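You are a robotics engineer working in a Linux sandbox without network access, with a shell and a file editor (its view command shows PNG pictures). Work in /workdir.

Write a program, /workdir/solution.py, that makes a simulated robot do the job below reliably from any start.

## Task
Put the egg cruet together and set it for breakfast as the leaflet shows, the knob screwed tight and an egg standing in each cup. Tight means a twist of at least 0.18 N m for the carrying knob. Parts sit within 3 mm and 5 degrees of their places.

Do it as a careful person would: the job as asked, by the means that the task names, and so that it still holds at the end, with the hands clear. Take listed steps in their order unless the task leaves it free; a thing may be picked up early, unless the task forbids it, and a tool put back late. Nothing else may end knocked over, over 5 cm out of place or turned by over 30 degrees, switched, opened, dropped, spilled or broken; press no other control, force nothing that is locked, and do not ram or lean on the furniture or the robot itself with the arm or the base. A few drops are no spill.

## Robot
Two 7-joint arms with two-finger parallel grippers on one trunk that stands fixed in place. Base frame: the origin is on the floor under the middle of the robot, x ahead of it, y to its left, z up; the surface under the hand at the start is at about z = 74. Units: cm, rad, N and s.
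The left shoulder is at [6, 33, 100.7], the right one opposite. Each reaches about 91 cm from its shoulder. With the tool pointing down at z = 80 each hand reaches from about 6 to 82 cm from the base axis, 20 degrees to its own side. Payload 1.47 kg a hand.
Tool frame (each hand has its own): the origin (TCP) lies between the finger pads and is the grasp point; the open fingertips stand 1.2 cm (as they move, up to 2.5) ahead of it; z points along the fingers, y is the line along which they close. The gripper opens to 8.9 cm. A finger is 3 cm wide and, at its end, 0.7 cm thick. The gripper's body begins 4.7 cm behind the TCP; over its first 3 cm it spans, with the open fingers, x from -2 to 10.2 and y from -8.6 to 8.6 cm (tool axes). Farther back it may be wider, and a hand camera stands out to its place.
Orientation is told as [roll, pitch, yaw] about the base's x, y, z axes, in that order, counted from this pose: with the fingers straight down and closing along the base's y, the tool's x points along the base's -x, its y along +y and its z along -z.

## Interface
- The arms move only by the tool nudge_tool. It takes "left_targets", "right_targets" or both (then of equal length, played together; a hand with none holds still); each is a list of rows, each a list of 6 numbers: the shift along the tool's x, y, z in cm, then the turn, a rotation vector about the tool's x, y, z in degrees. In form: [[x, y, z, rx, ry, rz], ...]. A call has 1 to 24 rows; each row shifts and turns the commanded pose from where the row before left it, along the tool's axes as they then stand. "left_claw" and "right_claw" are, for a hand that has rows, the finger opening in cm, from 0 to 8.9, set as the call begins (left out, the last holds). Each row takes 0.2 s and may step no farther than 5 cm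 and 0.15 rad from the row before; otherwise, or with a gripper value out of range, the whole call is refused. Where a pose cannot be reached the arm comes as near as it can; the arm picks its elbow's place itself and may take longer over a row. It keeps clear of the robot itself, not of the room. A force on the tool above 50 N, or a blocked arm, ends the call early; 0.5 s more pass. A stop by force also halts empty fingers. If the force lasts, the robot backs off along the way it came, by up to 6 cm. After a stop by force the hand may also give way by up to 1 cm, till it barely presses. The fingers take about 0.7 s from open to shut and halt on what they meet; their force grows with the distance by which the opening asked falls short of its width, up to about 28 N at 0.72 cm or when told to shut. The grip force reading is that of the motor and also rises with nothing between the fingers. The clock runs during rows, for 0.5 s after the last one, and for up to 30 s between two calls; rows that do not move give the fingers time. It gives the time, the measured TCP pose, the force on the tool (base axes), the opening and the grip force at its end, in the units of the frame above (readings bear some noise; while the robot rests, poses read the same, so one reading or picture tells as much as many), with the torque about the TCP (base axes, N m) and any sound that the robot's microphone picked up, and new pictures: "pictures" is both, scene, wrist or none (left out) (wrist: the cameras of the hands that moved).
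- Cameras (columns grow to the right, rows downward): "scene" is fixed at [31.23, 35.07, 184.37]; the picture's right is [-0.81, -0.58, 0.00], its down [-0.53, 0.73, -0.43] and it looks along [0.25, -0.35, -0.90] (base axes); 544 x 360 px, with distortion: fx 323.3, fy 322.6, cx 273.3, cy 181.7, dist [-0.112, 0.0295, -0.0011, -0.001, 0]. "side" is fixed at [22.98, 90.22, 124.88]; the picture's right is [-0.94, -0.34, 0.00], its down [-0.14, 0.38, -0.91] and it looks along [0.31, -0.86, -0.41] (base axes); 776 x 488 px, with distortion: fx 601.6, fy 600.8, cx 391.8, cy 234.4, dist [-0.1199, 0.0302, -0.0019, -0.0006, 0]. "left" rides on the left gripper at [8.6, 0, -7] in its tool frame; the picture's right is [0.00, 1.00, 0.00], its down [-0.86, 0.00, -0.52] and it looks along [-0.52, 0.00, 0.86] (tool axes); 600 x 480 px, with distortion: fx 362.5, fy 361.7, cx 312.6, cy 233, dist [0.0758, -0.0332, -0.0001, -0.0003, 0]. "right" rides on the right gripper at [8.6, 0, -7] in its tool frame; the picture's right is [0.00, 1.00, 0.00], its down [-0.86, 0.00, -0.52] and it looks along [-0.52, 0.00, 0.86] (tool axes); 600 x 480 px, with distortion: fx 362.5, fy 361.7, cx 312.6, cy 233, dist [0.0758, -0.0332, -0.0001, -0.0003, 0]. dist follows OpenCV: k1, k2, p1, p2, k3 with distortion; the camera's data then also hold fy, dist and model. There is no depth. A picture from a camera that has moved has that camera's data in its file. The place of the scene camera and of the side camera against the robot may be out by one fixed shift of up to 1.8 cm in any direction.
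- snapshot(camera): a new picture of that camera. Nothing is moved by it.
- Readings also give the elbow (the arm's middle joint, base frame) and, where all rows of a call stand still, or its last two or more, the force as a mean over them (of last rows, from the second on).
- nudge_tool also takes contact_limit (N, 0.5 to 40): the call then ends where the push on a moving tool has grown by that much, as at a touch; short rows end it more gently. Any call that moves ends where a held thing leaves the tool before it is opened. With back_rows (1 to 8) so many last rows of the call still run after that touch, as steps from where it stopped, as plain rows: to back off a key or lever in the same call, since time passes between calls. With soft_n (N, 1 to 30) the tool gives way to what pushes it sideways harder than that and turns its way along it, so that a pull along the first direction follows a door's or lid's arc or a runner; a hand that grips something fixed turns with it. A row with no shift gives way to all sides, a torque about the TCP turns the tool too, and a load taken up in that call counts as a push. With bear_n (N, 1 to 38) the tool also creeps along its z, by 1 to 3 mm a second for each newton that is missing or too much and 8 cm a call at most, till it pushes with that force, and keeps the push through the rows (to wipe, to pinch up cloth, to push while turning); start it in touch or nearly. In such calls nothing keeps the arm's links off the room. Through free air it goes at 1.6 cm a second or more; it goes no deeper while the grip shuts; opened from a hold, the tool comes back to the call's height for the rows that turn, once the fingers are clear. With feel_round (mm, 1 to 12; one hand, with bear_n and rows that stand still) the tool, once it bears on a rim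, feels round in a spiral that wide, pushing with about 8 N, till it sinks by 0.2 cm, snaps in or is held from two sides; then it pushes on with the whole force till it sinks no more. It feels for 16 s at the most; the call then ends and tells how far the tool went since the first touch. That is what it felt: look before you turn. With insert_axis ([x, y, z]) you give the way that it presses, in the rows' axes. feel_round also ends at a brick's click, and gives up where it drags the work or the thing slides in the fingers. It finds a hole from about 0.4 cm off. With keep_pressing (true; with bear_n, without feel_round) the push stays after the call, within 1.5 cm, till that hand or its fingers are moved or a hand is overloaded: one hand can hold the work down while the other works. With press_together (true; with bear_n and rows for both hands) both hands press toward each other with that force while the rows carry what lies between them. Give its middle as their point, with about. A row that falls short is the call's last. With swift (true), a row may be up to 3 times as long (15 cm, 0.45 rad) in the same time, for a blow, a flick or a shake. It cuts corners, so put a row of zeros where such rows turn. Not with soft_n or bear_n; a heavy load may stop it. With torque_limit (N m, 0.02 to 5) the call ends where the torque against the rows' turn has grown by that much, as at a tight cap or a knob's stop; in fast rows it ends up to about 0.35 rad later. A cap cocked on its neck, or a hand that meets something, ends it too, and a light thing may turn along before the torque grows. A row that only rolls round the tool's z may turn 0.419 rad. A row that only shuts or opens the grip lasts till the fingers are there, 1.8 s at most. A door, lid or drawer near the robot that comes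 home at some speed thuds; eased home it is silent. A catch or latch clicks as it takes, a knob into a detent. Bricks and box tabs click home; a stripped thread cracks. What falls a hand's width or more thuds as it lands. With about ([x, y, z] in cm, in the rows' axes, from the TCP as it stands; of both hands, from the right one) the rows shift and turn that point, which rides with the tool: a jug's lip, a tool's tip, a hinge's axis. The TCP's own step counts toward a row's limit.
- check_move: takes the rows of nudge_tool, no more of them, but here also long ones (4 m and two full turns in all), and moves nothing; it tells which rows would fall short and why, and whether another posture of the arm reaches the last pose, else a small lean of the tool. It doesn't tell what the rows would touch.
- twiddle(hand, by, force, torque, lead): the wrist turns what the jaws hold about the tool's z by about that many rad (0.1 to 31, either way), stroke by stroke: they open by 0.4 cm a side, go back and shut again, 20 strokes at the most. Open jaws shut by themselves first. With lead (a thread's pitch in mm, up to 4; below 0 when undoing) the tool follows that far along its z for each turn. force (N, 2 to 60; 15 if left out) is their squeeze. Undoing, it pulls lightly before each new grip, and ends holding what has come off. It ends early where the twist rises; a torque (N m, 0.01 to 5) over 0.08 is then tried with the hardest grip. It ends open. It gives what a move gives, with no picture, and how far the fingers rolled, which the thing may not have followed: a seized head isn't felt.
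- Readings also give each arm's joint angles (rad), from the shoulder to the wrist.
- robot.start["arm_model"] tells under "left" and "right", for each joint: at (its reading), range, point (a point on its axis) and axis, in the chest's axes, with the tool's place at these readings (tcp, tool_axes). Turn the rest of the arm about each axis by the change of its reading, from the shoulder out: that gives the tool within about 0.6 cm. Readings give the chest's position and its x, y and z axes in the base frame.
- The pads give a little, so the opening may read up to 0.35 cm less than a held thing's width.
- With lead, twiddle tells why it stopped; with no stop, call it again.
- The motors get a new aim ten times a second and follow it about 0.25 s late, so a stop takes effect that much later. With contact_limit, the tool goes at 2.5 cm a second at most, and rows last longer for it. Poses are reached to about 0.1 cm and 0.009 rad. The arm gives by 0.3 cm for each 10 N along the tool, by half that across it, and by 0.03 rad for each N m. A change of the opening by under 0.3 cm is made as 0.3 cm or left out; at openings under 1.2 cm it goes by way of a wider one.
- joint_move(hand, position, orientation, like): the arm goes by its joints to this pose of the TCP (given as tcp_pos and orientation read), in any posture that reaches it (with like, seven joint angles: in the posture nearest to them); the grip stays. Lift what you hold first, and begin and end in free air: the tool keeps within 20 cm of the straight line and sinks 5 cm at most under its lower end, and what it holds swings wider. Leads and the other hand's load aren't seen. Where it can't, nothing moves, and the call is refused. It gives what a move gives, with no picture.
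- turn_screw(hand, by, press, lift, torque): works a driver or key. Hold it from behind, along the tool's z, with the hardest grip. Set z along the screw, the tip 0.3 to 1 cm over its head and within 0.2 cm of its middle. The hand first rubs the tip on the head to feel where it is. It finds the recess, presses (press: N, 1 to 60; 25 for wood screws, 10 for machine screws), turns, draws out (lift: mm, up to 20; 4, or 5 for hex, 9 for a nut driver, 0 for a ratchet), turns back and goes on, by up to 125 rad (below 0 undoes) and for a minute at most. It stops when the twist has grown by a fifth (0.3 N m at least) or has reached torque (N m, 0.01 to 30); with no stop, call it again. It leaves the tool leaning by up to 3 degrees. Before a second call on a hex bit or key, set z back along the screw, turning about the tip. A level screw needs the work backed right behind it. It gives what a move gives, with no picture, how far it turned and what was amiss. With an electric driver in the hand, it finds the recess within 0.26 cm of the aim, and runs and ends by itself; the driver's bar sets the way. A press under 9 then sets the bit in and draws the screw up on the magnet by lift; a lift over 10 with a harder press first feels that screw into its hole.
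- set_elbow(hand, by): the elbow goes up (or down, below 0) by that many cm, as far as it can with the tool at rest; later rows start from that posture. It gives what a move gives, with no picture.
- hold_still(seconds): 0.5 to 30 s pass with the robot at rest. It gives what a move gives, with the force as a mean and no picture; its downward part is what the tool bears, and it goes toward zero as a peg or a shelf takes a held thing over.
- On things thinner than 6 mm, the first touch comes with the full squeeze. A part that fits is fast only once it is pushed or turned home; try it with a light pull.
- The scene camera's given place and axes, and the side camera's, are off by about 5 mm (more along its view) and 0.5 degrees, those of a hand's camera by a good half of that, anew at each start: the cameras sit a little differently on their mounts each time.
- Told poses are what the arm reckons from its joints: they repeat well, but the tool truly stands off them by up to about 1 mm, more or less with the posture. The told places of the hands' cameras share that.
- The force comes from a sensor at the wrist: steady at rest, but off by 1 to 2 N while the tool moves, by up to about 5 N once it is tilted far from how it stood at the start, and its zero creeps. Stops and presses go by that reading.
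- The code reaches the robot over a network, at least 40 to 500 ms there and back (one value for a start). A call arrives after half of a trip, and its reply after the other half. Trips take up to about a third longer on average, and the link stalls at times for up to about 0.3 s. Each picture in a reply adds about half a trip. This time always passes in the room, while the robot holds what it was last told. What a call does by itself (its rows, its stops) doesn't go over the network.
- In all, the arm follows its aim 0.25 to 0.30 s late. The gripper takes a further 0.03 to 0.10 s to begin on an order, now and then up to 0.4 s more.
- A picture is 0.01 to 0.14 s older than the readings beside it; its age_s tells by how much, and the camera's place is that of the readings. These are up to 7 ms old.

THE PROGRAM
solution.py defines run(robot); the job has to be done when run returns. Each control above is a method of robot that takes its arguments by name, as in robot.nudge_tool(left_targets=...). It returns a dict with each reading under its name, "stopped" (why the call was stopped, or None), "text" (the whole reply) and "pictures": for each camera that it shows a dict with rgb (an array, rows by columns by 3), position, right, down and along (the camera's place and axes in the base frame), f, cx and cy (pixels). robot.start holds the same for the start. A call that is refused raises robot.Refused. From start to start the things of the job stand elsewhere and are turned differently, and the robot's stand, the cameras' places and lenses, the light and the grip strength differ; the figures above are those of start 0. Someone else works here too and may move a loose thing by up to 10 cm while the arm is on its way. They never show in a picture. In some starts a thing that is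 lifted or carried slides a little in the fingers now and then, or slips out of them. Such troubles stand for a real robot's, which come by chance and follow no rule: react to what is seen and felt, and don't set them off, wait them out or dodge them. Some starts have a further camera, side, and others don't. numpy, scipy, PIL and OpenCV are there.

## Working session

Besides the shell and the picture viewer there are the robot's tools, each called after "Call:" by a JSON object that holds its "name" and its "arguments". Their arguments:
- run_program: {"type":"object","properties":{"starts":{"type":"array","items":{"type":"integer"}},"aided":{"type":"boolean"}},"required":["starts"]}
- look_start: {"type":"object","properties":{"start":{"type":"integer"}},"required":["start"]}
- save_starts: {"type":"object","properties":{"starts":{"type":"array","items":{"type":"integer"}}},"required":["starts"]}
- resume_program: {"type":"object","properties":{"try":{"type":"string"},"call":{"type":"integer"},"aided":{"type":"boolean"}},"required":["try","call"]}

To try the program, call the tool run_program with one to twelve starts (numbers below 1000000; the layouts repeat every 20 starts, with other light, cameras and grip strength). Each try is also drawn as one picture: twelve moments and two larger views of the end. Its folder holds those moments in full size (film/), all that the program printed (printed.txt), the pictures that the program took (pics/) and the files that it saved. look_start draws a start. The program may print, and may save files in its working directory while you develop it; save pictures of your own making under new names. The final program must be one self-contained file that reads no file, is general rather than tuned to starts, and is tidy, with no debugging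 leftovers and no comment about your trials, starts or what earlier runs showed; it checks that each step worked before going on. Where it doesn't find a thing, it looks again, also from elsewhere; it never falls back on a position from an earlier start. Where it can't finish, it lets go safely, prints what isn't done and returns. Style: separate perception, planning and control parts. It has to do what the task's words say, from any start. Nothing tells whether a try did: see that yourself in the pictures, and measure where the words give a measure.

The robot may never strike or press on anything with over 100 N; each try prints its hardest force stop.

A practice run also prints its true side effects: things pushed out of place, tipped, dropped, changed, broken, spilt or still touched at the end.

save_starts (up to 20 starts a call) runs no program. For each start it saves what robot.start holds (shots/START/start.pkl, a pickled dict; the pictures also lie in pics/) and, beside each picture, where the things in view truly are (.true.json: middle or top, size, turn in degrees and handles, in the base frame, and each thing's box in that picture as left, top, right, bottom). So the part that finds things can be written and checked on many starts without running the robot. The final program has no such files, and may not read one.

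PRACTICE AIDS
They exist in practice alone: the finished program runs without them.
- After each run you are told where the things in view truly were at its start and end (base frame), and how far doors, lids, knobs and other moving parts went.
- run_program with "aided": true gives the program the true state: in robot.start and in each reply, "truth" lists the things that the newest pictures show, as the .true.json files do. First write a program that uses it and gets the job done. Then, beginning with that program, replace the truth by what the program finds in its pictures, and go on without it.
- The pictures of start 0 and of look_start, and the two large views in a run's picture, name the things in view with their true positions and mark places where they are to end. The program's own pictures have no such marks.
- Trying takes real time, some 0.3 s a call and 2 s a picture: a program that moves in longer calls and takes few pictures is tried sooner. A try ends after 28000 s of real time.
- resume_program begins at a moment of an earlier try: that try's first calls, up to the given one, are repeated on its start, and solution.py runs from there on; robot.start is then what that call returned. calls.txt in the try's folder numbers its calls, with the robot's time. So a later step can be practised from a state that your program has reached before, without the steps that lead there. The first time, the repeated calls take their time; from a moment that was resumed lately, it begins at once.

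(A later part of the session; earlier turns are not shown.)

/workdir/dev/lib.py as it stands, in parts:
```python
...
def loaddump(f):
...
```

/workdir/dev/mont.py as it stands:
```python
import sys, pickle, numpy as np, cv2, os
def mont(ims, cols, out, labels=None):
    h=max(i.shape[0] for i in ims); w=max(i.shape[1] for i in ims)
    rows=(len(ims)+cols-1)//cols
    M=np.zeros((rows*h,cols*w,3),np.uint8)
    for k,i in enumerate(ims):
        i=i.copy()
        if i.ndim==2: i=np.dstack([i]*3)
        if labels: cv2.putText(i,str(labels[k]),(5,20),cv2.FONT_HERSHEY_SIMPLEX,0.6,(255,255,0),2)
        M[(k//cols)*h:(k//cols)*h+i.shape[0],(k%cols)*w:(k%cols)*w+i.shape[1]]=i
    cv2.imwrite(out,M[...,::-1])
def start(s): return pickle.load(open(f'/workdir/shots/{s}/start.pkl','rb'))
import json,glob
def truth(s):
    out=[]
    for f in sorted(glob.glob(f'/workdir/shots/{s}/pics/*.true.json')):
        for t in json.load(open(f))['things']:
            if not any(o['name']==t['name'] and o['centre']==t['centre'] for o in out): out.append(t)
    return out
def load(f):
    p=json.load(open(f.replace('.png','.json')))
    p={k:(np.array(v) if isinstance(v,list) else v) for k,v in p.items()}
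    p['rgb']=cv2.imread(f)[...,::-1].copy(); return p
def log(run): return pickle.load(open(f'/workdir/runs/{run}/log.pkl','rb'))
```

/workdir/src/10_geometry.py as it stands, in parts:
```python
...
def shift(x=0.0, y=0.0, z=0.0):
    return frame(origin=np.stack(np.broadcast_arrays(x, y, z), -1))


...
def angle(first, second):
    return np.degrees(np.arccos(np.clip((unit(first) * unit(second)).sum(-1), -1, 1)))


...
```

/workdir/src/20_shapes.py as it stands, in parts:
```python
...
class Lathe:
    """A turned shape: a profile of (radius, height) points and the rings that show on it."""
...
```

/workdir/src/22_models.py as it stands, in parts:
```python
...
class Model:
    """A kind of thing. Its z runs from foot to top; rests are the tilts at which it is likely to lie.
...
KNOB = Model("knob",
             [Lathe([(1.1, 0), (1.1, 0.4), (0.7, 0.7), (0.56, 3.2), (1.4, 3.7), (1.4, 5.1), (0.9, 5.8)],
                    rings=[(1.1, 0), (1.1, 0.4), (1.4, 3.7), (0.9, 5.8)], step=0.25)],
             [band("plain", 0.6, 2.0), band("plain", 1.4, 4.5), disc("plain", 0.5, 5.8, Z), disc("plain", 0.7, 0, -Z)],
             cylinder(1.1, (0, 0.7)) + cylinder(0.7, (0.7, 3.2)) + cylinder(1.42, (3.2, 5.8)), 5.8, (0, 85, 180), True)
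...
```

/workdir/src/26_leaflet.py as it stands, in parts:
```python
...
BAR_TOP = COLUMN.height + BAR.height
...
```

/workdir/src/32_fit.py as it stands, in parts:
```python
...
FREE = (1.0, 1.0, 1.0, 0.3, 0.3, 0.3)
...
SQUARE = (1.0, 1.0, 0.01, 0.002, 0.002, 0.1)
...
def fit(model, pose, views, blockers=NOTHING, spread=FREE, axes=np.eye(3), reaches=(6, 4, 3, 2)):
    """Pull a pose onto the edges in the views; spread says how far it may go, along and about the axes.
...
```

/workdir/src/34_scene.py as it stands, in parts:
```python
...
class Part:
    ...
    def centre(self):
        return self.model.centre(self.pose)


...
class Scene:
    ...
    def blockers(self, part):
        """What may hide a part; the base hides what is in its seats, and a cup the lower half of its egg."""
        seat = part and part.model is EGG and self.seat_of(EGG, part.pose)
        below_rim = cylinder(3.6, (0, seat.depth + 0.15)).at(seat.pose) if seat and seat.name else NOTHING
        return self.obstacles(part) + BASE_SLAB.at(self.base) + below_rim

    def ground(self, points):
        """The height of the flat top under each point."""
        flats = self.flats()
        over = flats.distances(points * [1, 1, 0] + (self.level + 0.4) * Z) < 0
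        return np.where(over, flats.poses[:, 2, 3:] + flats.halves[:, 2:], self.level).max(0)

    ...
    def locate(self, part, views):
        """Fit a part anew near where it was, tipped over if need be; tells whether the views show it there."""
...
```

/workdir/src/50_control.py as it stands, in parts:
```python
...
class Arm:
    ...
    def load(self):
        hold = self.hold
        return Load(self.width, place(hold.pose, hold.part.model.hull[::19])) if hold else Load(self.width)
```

View /workdir/tmp/a.png

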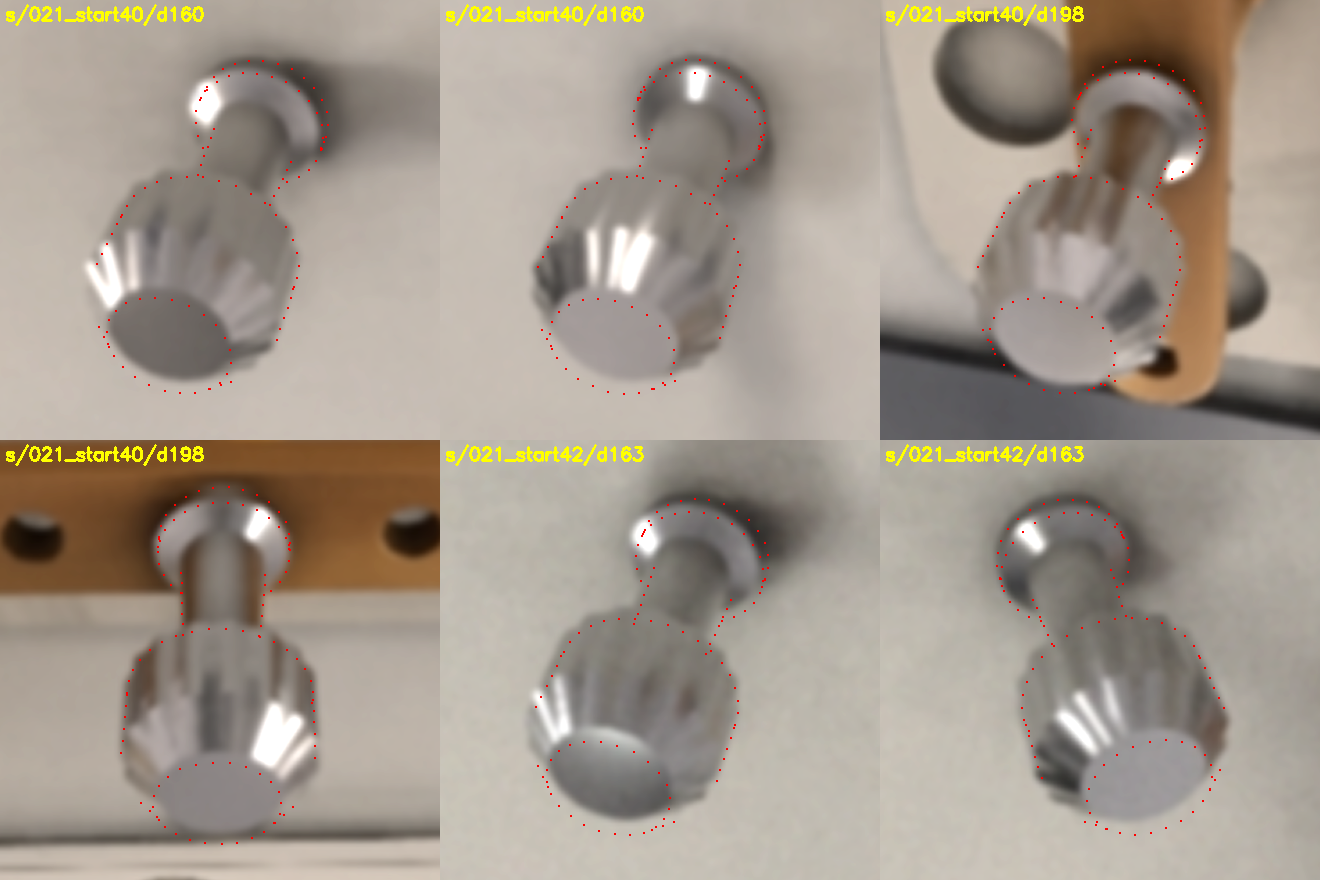

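```bash
cd /workdir/dev; cat > t31.py <<'EOF'
exec(open('/workdir/dev/lib.py').read())
def dbg(*a): pass
data=[]
for g in sorted(glob.glob('/workdir/runs/02[01]_*/d*_inspect.pkl')+glob.glob('/workdir/runs/019_*/d*_inspect.pkl')):
    d=pickle.load(open(g,'rb'))
    if not(d['part'] and d['part'][0]=='knob'): continue
    if '_start55' in g: continue
    views,sc,part,d=loaddump(g); sc.parts.append(part); sc.locate(part,views)
    p=part.pose.copy(); up=angle(p[:3,2],Z)<5
    if up:
        z=sc.base[2,3]+BAR_TOP if p[2,3]>80 else sc.ground(p[None,:3,3])[0]
        if abs(z-p[2,3])>0.4: continue
        p=shift(*KNOB.centre(p)[:2],z)
    data.append((up,p,views,sc.blockers(part)))
    for v in views: v.cues
print(len(data),sum(d[0] for d in data))
ups=[d for d in data if d[0]][::2][:12]; lys=[d for d in data if not d[0]][::2][:8]
def mk(x):
    rf,hf,rs1,hs1,rs2,hs2,rh,h1,h2,rt,ht=x
    return Model("knob",[Lathe([(rf,0),(rf,hf),(rs1,hs1),(rs2,hs2),(rh,h1),(rh,h2),(rt,ht)],rings=[(rf,0),(rf,hf),(rh,h1),(rt,ht)],step=0.25)],KNOB.spots,KNOB.solids,ht,KNOB.rests,True)
def score(x):
    m=mk(x)
    return np.mean([fit(m,p,v,b,SQUARE if up else FREE,reaches=(4,3,2)).outline for up,p,v,b in ups+lys])
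x=np.array([1.1,0.4,0.7,0.7,0.56,3.2,1.4,3.7,5.1,0.9,5.8]); print(score(x))
x=np.array([1.1,0.4,0.7,0.7,0.56,3.0,1.4,3.5,4.9,0.9,5.55]); best=score(x); print(best)
for step in (0.12,0.06,0.03):
  for rep in range(2):
    for i in range(len(x)):
        for s in (1,-1):
            y=x.copy(); y[i]+=s*step*(0.5 if i in (0,2,4,6,9) else 1)
            sc_=score(y)
            if sc_>best+3e-4: best,x=sc_,y; break
    print(step,best,x,flush=True)
m=mk(x)
for up,p,v,b in [d for d in data if d[0]]:
    f=fit(m,p,v,b); print('%.2f:%.2f'%(f.pose[2,3]-p[2,3],f.outline),end=' ')
EOF
timeout 560 python t31.py 2>&1 | tail -12
```

```text
98 33
0.3796268020468534
0.43787615399590984
0.12 0.4422408267283625 [1.1  0.28 0.7  0.7  0.56 3.   1.4  3.5  4.9  0.9  5.55]
0.12 0.4422408267283625 [1.1  0.28 0.7  0.7  0.56 3.   1.4  3.5  4.9  0.9  5.55]
0.06 0.4540135654850876 [1.1  0.28 0.7  0.76 0.56 3.06 1.43 3.56 4.9  0.9  5.55]
0.06 0.45852565837948694 [1.1  0.34 0.7  0.82 0.59 3.06 1.43 3.56 4.96 0.9  5.55]
0.03 0.46405745719464087 [1.115 0.37  0.685 0.82  0.59  3.06  1.43  3.56  4.96  0.9   5.55 ]
0.03 0.46405745719464087 [1.115 0.37  0.685 0.82  0.59  3.06  1.43  3.56  4.96  0.9   5.55 ]
-0.00:0.23 0.09:0.73 0.03:0.71 0.23:0.59 0.05:0.69 0.04:0.68 0.01:0.72 0.06:0.66 0.14:0.21 0.07:0.70 0.04:0.69 0.05:0.73 0.03:0.64 -0.03:0.73 0.03:0.67 0.05:0.70 0.05:0.70 0.03:0.68 0.09:0.66 0.04:0.67 0.05:0.71 0.03:0.69 0.06:0.65 -0.02:0.71 0.09:0.66 0.02:0.69 0.06:0.69 0.00:0.71 0.04:0.66 0.03:0.66 0.02:0.75 0.06:0.73 0.04:0.68 
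```

```bash
cd /workdir/src; cat 44_grips.py 46_transfers.py
```

```text
@dataclass
class Grip:
    """A way to hold a thing: the tool's pose in the thing's frame. An exact grip will do for the final placing.

    Fingers that come at the thing askew need some extra width.
    """
    tool: np.ndarray
    width: float
    cost: float
    exact: bool
    extra: float = 0.0


def pad_spots(width, spots):
    """The tool's poses, with their costs, that bring spots of the pads (x, inset from the tip) to the origin."""
    return [(FINGERS_DOWN @ shift(x=-x, z=inset - fingertip(width)), cost) for x, inset, cost in spots]


def pitch_range(limit):
    return np.append(span(limit, 15), (-7.5, 7.5))


def crosswise(height, width, spots, steepest=45, spin=0, cost=0.0, pitches=pitch_range(135)):
    """Grips that close square to the thing's z, at that height; those pitched up to steepest are exact."""
    return [Grip(shift(z=height) @ turn(Z, spin) @ turn(Y, pitch) @ spot, width, cost + extra + 0.5 * (0 < pitch <= 60),
                 abs(pitch) <= steepest)
            for pitch in pitches for spot, extra in pad_spots(width, spots)]


def endwise(model, inset):
    """Grips on the two ends, which serve only to fetch a lying thing."""
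    return [Grip(shift(z=model.height / 2) @ turn(X, side) @ spot, model.height, extra, False)
            for side in (-90, 90) for spot, extra in pad_spots(model.height, [(0, inset, 1.5), (0, 0.3, 2.5)])]


DEEP, SHALLOW, CORNERS = [(0, 1.5, 0)], [(0, 0.7, 0.4)], [(-0.7, 0.6, 0.9), (0.7, 0.6, 0.9)]
TIPS = [(0, 0, 0), (-1.35, 0.05, 0.6), (1.35, 0.05, 0.6)]
BOWL = [(0, 1.3, 0), (-0.5, 1.3, 0.2), (0.5, 1.3, 0.2)]
GRIPS = {
    COLUMN: crosswise(4.6, 2.4, DEEP + SHALLOW + CORNERS, 30) + endwise(COLUMN, 0.7),
    BAR: crosswise(0.5, 2.6, [(0, 0.25, 0)], spin=90, pitches=(0,))
    + crosswise(0.5, 2.6, [(-1.0, 0.15, 1.5), (1.0, 0.15, 1.5)], spin=90, pitches=span(30, 10))
    + [Grip(shift(y=y, z=0.5) @ turn(Z, 90) @ spot, 2.6, cost, False)
       for y in (-4.5, 4.5) for spot, cost in pad_spots(2.6, [(0, 0.25, 1)])],
    KNOB: crosswise(4.45, 2.8, [(0, 1.0, 0)], 0) + crosswise(4.45, 2.8, [(0, 0.5, 0.5)] + CORNERS, -1) + endwise(KNOB, 0.6),
    CUP: crosswise(4.25, 4.9, DEEP + SHALLOW + CORNERS) + crosswise(0.4, 3.4, SHALLOW, -1, cost=1.5)
    + endwise(CUP, 1.2),
    EGG: crosswise(2.62, 4.2, TIPS) + crosswise(2.9, 4.15, TIPS, cost=1.5, pitches=pitch_range(45))
    + crosswise(2.6, 4.25, [(0, 1.0, 0)] + CORNERS, -1) + endwise(EGG, 1.0),
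    POT: crosswise(3.7, 2.9, DEEP + SHALLOW + CORNERS) + endwise(POT, 0.7),
    SPOON: crosswise(10.2, 0.7, BOWL, 30, 90, pitches=np.arange(-45, 20, 7.5))
    + crosswise(10.2, 0.7, BOWL, 30, 90, cost=1.5, pitches=(22.5, 30, 45))
    + crosswise(6.3, 0.7, [(0, 0.12, 2), (-1.1, 0.12, 2.5), (1.1, 0.12, 2.5)], -1),
}
# Where fingers can pinch a thing anyhow: a frame whose z runs along that stretch, the stretch's ends, and its width.
SHANKS = {COLUMN: (np.eye(4), 0.4, 4.5, 2.4), KNOB: (np.eye(4), 3.9, 5.0, 2.8), CUP: (np.eye(4), 3.8, 4.3, 4.8),
          EGG: (np.eye(4), 2.3, 2.9, 4.25), POT: (np.eye(4), 0.8, 4.4, 2.9), SPOON: (np.eye(4), 1.0, 8.4, 0.7),
          BAR: (shift(z=0.5) @ turn(X, -90) @ turn(Z, 90), -5.6, 5.6, 2.6)}


def bites(tools):
    """How far the pads reach over the bar's two long sides, and how far over its two faces."""
    edges = place(inverse(tools), lattice((-1.3, 1.3), (0, BAR.height), span(5.6, 0.4))[:, [0, 2, 1]])
    depths = np.minimum(1.5 - np.abs(edges[..., 0]), fingertip(2.6) - edges[..., 2]).reshape(len(tools), 2, 2, -1).max(3)
    return depths.max(2).min(1), depths.min(2).max(1)


def rough_grips(model, samples):
    """Tool poses in the thing's frame, extra widths and costs for rows of numbers.

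    They tell the place along the shank, the roll round it, the skew against it, the pitch and the spot on the pads.
    """
    axis, first, last, width = SHANKS[model]
    along, roll, skew, pitch, x, inset = samples.T
    tools = axis @ shift(z=along) @ turn(Z, roll) @ turn(X, skew) @ turn(Y, pitch) @ FINGERS_DOWN \
        @ shift(x=-x, z=inset - fingertip(width))
    extras = 3.0 * np.abs(np.tan(np.radians(skew))) + width * (1 / np.cos(np.radians(skew)) - 1)
    off_middle = (2 * along - first - last) / (last - first)
    costs = (skew / 15) ** 2 + 0.5 * x ** 2 + ramp(-inset, -0.7, -0.1) + off_middle ** 2
    if model is BAR:
        sine, cosine = np.abs([np.sin(np.radians(roll)), np.cos(np.radians(roll))])
        extras += 2.6 * cosine + sine - 2.6
        on_sides, on_faces = bites(tools)
        costs += np.where(sine < 0.6, 4 * sine ** 2 + 20 * ramp(-on_sides, -0.6, 0),
                          1 + 4 * cosine ** 2 + 3 * inset + 20 * ramp(-on_faces, -1.0, -0.3))
    return tools, extras, costs


BACK_OFF, LEAST_PLAY, TRANSFER_COST = 6.0, 0.7, 5.0
RANDOM = np.random.default_rng(0)


@dataclass
class Reach:
    """How a hand stands at a place: the tool's pose, the arm's joints, and the way from there out into free air."""
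    cost: float
    tool: np.ndarray
    joints: np.ndarray
    way: np.ndarray


@dataclass
class Transfer:
    """One move of a part by one hand; with no target, the part is only to be brought out into the open."""
    body: Kinematics
    grip: Grip
    source: Place
    pick: Reach
    target: Place = None
    put: Reach = None

    @property
    def strain(self):
        return self.grip.cost + self.pick.cost

    @property
    def cost(self):
        """Hard reaches count extra, so that two easy moves go before a hard one; a fetch has more moves to follow."""
        reaches = np.array([self.strain, self.put.cost if self.put else 2 * TRANSFER_COST])
        return TRANSFER_COST + (reaches + 2 * np.maximum(reaches - 4, 0)).sum()


def tightness(gaps, floor):
    """A cost for a hand's gaps to other things and to the tops."""
    return 4 * ramp(-gaps, -1.2, -0.1) ** 2 + ramp(-floor, -0.35, -0.08)


class Planner:
    """Finds a string of transfers, with stops in between to change grip or hand, that brings a part to a goal."""

    def __init__(self, scene, bodies, part, grips=None):
        self.scene, self.bodies, self.part, self.model = scene, bodies, part, part.model
        cups = [cup for cup in scene.parts if part.model is EGG and cup.model is CUP and scene.seat_of(CUP, cup.pose)]
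        self.flats = sum((CUP.solids.at(cup.pose) for cup in cups), scene.flats().widened(0.35))
        self.obstacles = scene.obstacles(part, *cups)
        self.grips = grips or GRIPS[part.model]
        self.known = {}

    def hand_gaps(self, tools, widths, ways, rise, least=0.1):
        """The hand's least gap to other things on its way in and out, and its gap to the tops."""
        spheres = place(tools, hand_centres(widths))
        closed = place(tools, hand_centres(widths - LEAST_PLAY))
        floor = np.minimum(self.flats.clearance(spheres, HAND_RADII), self.flats.clearance(closed, HAND_RADII))
        gaps = np.where(floor > least - 0.02, 1.5, least)
        for back, up in ((0, 0), (0.25, 0), (0.6, 0), (1, 0), (0, 1.5), (0, 3), (0, 0.7 * rise), (0, rise)):
            rows = gaps > least
            shifted = spheres[rows] + (up * Z + back * ways[rows])[:, None]
            gaps[rows] = np.minimum(gaps[rows], self.obstacles.clearance(shifted, HAND_RADII, 1.5))
        return gaps, floor

    def snag_costs(self, tools):
        """A cost for putting the fingers just where they have failed before."""
        costs = np.zeros(len(tools))
        for snag in self.scene.snags:
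            way = inverse(snag) @ tools
            costs += 2.5 * ((np.linalg.norm(way[:, :3, 3], axis=1) < 0.8) & (way[:, 2, 2] > 0.98) & (way[:, 1, 1] ** 2 > 0.95))
        return costs

    def arm_costs(self, body, tools, ways, rise):
        """Postures for the tool poses, with a cost that is infinite where the arm can't work there."""
        joints, fine = body.solve(tools, wall=self.scene.wall)
        costs, rival = body.awkwardness(joints), resting_arm(body.other, self.scene)
        solids = self.flats + self.obstacles + rival
        for ends in (tools, frame(origin=ways) @ tools, shift(z=rise) @ tools):
            postures, reached = body.solve(ends, joints)
            gaps = solids.clearance(body.spheres(body.links(postures)), ARM_SPHERES[:, 4])
            fine &= reached & (gaps > 1.0) & (np.abs(postures - joints).max(1) < 0.9)
            costs = np.maximum(costs, body.awkwardness(postures) + ramp(-gaps, -3, -1))
        fine &= rival.clearance(*Load(FULL_OPENING).spheres(shift(z=rise) @ tools)) > 2
        return joints, np.where(fine, costs, np.inf)

    def reaches(self, station):
        """The best reach at the station for each arm and grip that have one."""
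        if station in self.known:
            return self.known[station]
        usable = [k for k, grip in enumerate(self.grips) if grip.exact or not station.name]
        numbers = np.tile(usable, len(self.model.twins))
        tools = products(station.pose @ self.model.twins, [self.grips[k].tool for k in usable])
        tilts, slopes = angle(tools[:, :3, 2], -Z), np.abs(tools[:, 2, 1])
        keep = (tilts < 80) & (slopes < 0.62)
        numbers, tools, costs = numbers[keep], tools[keep], (0.6 * (tilts / 45) ** 2 + 3 * slopes)[keep]
        widths = np.array([self.grips[k].width + LEAST_PLAY for k in numbers])
        ways = -BACK_OFF * tools[:, :3, 2]
        gaps, floor = self.hand_gaps(tools, widths, ways, station.rise)
        costs += tightness(gaps, floor) + self.snag_costs(tools)
        best = self.known[station] = {}
        for body in self.bodies:
            rows = np.flatnonzero((gaps > 0.1) & body.may_reach(tools))
            joints, extras = self.arm_costs(body, tools[rows], ways[rows], station.rise) if len(rows) else ((), ())
            for row, posture, extra in zip(rows, joints, extras):
                key, cost = (body, numbers[row]), costs[row] + extra
                if cost < (best[key].cost if key in best else np.inf):
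                    best[key] = Reach(cost, tools[row], posture, ways[row])
        return best

    def opening(self, grip, reach, station):
        """The opening that leaves most room both to the part and to its neighbours."""
        plays = np.array([2.4, 1.8, 1.2, LEAST_PLAY])
        widths, tools = grip.width + grip.extra + plays, np.tile(reach.tool, (len(plays), 1, 1))
        gaps, _ = self.hand_gaps(tools, widths, np.tile(reach.way, (len(plays), 1)), station.rise)
        return widths[np.minimum(gaps, plays / 2).argmax()]

    def transfer(self, source, target):
        """The best single move between two stations, as a list that is empty if there is none."""
        picks = self.reaches(source)
        puts = self.reaches(target) if picks else {}
        options = [Transfer(key[0], self.grips[key[1]], source, picks[key], target, puts[key])
                   for key in picks if key in puts]
        return sorted(options, key=lambda option: option.cost)[:1]

    def rough_reaches(self, body, source, samples):
        """Costs and reaches for rough grips; the last number of each turns the way out from backward to upward.

        A hand that just fails to fit gets a high but finite cost, which tells a search where to go on.
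        """
        tools, extras, costs = rough_grips(self.model, samples[:, :6])
        tools = source.pose @ tools
        upward = unit(Z - tools[:, :3, 1] * tools[:, 2:3, 1])
        ways = BACK_OFF * unit(samples[:, 6:] * upward - (1 - samples[:, 6:]) * tools[:, :3, 2])
        rows = np.flatnonzero((angle(tools[:, :3, 2], -Z) < 65) & body.may_reach(tools) & (costs < 20))
        gaps, floor = self.hand_gaps(tools[rows], SHANKS[self.model][3] + extras[rows] + LEAST_PLAY, ways[rows],
                                     source.rise, -0.8)
        overlap = -np.minimum([gaps, floor], 0).sum(0)
        costs[rows] += tightness(gaps, floor) + self.snag_costs(tools[rows]) \
            + 20 * (np.minimum(gaps, floor) < 0.1) + 20 * overlap
        rows = rows[costs[rows].argsort()[:400]]
        joints, strains = self.arm_costs(body, tools[rows], ways[rows], source.rise) if len(rows) else ((), ())
        options = [(Reach(costs[row] + strain, tools[row], posture, ways[row]), extras[row], samples[row])
                   for row, posture, strain in zip(rows, joints, strains) if np.isfinite(strain)]
        return sorted(options, key=lambda option: option[0].cost)

    def fetch(self, source):
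        """A move that gets a part out of a tight corner by a rough grip, as a list that is empty if there is none.

        The grip is found by a random search that closes in on the best ones.
        """
        _, first, last, width = SHANKS[self.model]
        limits = np.array([(first, last), (-180, 180), (-25, 25), (-180, 180), (-1.2, 1.2), (0.1, 1.2), (0, 1)])
        steps, options = np.array([0.5, 8, 6, 8, 0.4, 0.2, 0.3]), []
        for body in self.bodies:
            best = self.rough_reaches(body, source, RANDOM.uniform(*limits.T, (20000, 7)))[:30]
            for scale in (1, 1, 0.6, 0.6, 0.3) if best else ():
                samples = np.repeat([sample for *_, sample in best], 30, 0)
                samples = np.clip(samples + scale * steps * RANDOM.normal(size=samples.shape), *limits.T)
                best = sorted(best + self.rough_reaches(body, source, samples), key=lambda option: option[0].cost)[:30]
            options += [Transfer(body, Grip(inverse(source.pose) @ reach.tool, width, 0.0, False, extra), source, reach)
                        for reach, extra, _ in best[:1] if reach.cost < 20]
        return sorted(options, key=lambda option: option.cost)[:1]

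    def free_spots(self):
        """Level, roomy spots before the base: toward the left, in the middle and toward the right."""
        middle = self.scene.base[:3, 3]
        spots = middle + lattice(np.arange(-27, 9, 1.5), span(39, 1.5))
        spots[:, 2] = self.scene.ground(spots)
        level = np.all([self.scene.ground(spots + 4.5 * way) == spots[:, 2] for way in turn(Z, span(180, 45))[:, :3, 0]], 0)
        spots = spots[level & (spots[:, 2] < middle[2] - 0.3)]
        room = np.minimum(self.obstacles.distances(spots + 1.5 * Z).min(0), 9)
        return [spots[(room - 0.15 * np.linalg.norm(spots - (middle[0] - 15, y, middle[2]), axis=1)).argmax()]
                for y in (middle[1] + 14, middle[1] / 2, middle[1] - 14)]

    def stops(self, tilts=()):
        """Stations where the part can wait: those where it stands, and those where it lies, at its usual tilt or these."""
        spots = [shift(*spot) for spot in self.free_spots()]
        standing = [holder for holder in self.scene.holders
                    if holder.model is self.model and self.scene.vacant(holder, self.part)]
        if self.model is SPOON:
            standing += [Place(SPOON, holder.pose @ turn(Z, 90), holder.depth) for holder in standing]
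        if self.model.stands:
            standing = [Place(self.model, spot) for spot in spots]
        lying = self.model.resting(tilts or (self.model.rests[self.model.turned],), 45)
        return standing, [Place(self.model, pose) for pose in products(spots, lying)]

    def plan(self, source, goal):
        """The cheapest string of transfers that is found, or an empty one."""
        def total(string):
            return sum(step.cost for step in string) if string else np.inf

        best, (standing, lying) = self.transfer(source, goal), self.stops()
        for stops in ([[stop] for stop in standing], [[stop] for stop in lying],
                      [[first, second] for first in lying + standing for second in standing]):
            if stops and total(best) > (len(stops[0]) + 1) * (TRANSFER_COST + 2.5):
                for waits in stops:
                    string = []
                    for leg in zip([source] + waits, waits + [goal]):
                        string = (step := self.transfer(*leg)) and string + step
                        if not string:
                            break
                    best = min(best, string, key=total)
        strain = best[0].strain if best else np.inf
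        if not source.name and (not best or strain > 6 and not self.part.fetched):
            best = [step for step in self.fetch(source) if step.strain < strain - 3] or best
        return best


def viewpoints(scene, body, joints, part, count=2):
    """Tool poses and postures from which a hand's camera has a part well in sight, and what they cost together."""
    leans = np.concatenate([np.eye(4)[None], products(turn(Z, np.arange(0, 360, 45)), turn(Y, (20, 40)))])
    spots = products(products(leans, FINGERS_DOWN @ turn(Z, np.arange(0, 360, 45))), shift(z=(-11, -15, -20)))
    tools, blockers = shift(*part.centre) @ spots, scene.obstacles(part)
    solids = scene.flats() + scene.obstacles() + resting_arm(body.other, scene)
    tools = tools[body.may_reach(tools) & (solids.clearance(*Load(FULL_OPENING).spheres(tools)) > 2.5)]
    if not len(tools):
        return [], np.inf
    postures, fine = body.solve(tools, wall=scene.wall)
    fine &= solids.clearance(body.spheres(body.links(postures)), ARM_SPHERES[:, 4]) > 2.5
    rays = place(tools, CAMERA[:3, 3]) - part.centre
    points = place(part.pose, part.model.hull[::len(part.model.hull) // 40])
    blockers = blockers[blockers.distances(part.centre)[:, 0] < 14]
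    hidden = np.array([blockers.block(points, part.centre + ray).mean() for ray in rays])
    costs = np.where(fine, 0.7 * body.awkwardness(postures) + 4 * hidden + np.abs(angle(rays, Z) - 42) / 25
                     + 0.15 * (np.linalg.norm(rays, axis=1) - 20), np.inf)
    chosen, total = [], 0
    for _ in range(count):
        ranks = costs + 0.1 * np.abs(postures - joints).sum(1)
        best = ranks.argmin()
        if np.isfinite(costs[best]):
            chosen.append((tools[best], postures[best]))
        total, joints = total + costs[best], postures[best]
        costs += 4 * (1 - np.sin(np.radians(angle(rays * [1, 1, 0], rays[best] * [1, 1, 0])))) \
            + 3 * ramp(-angle(rays, rays[best]), -50, -20)
    return chosen, total
```

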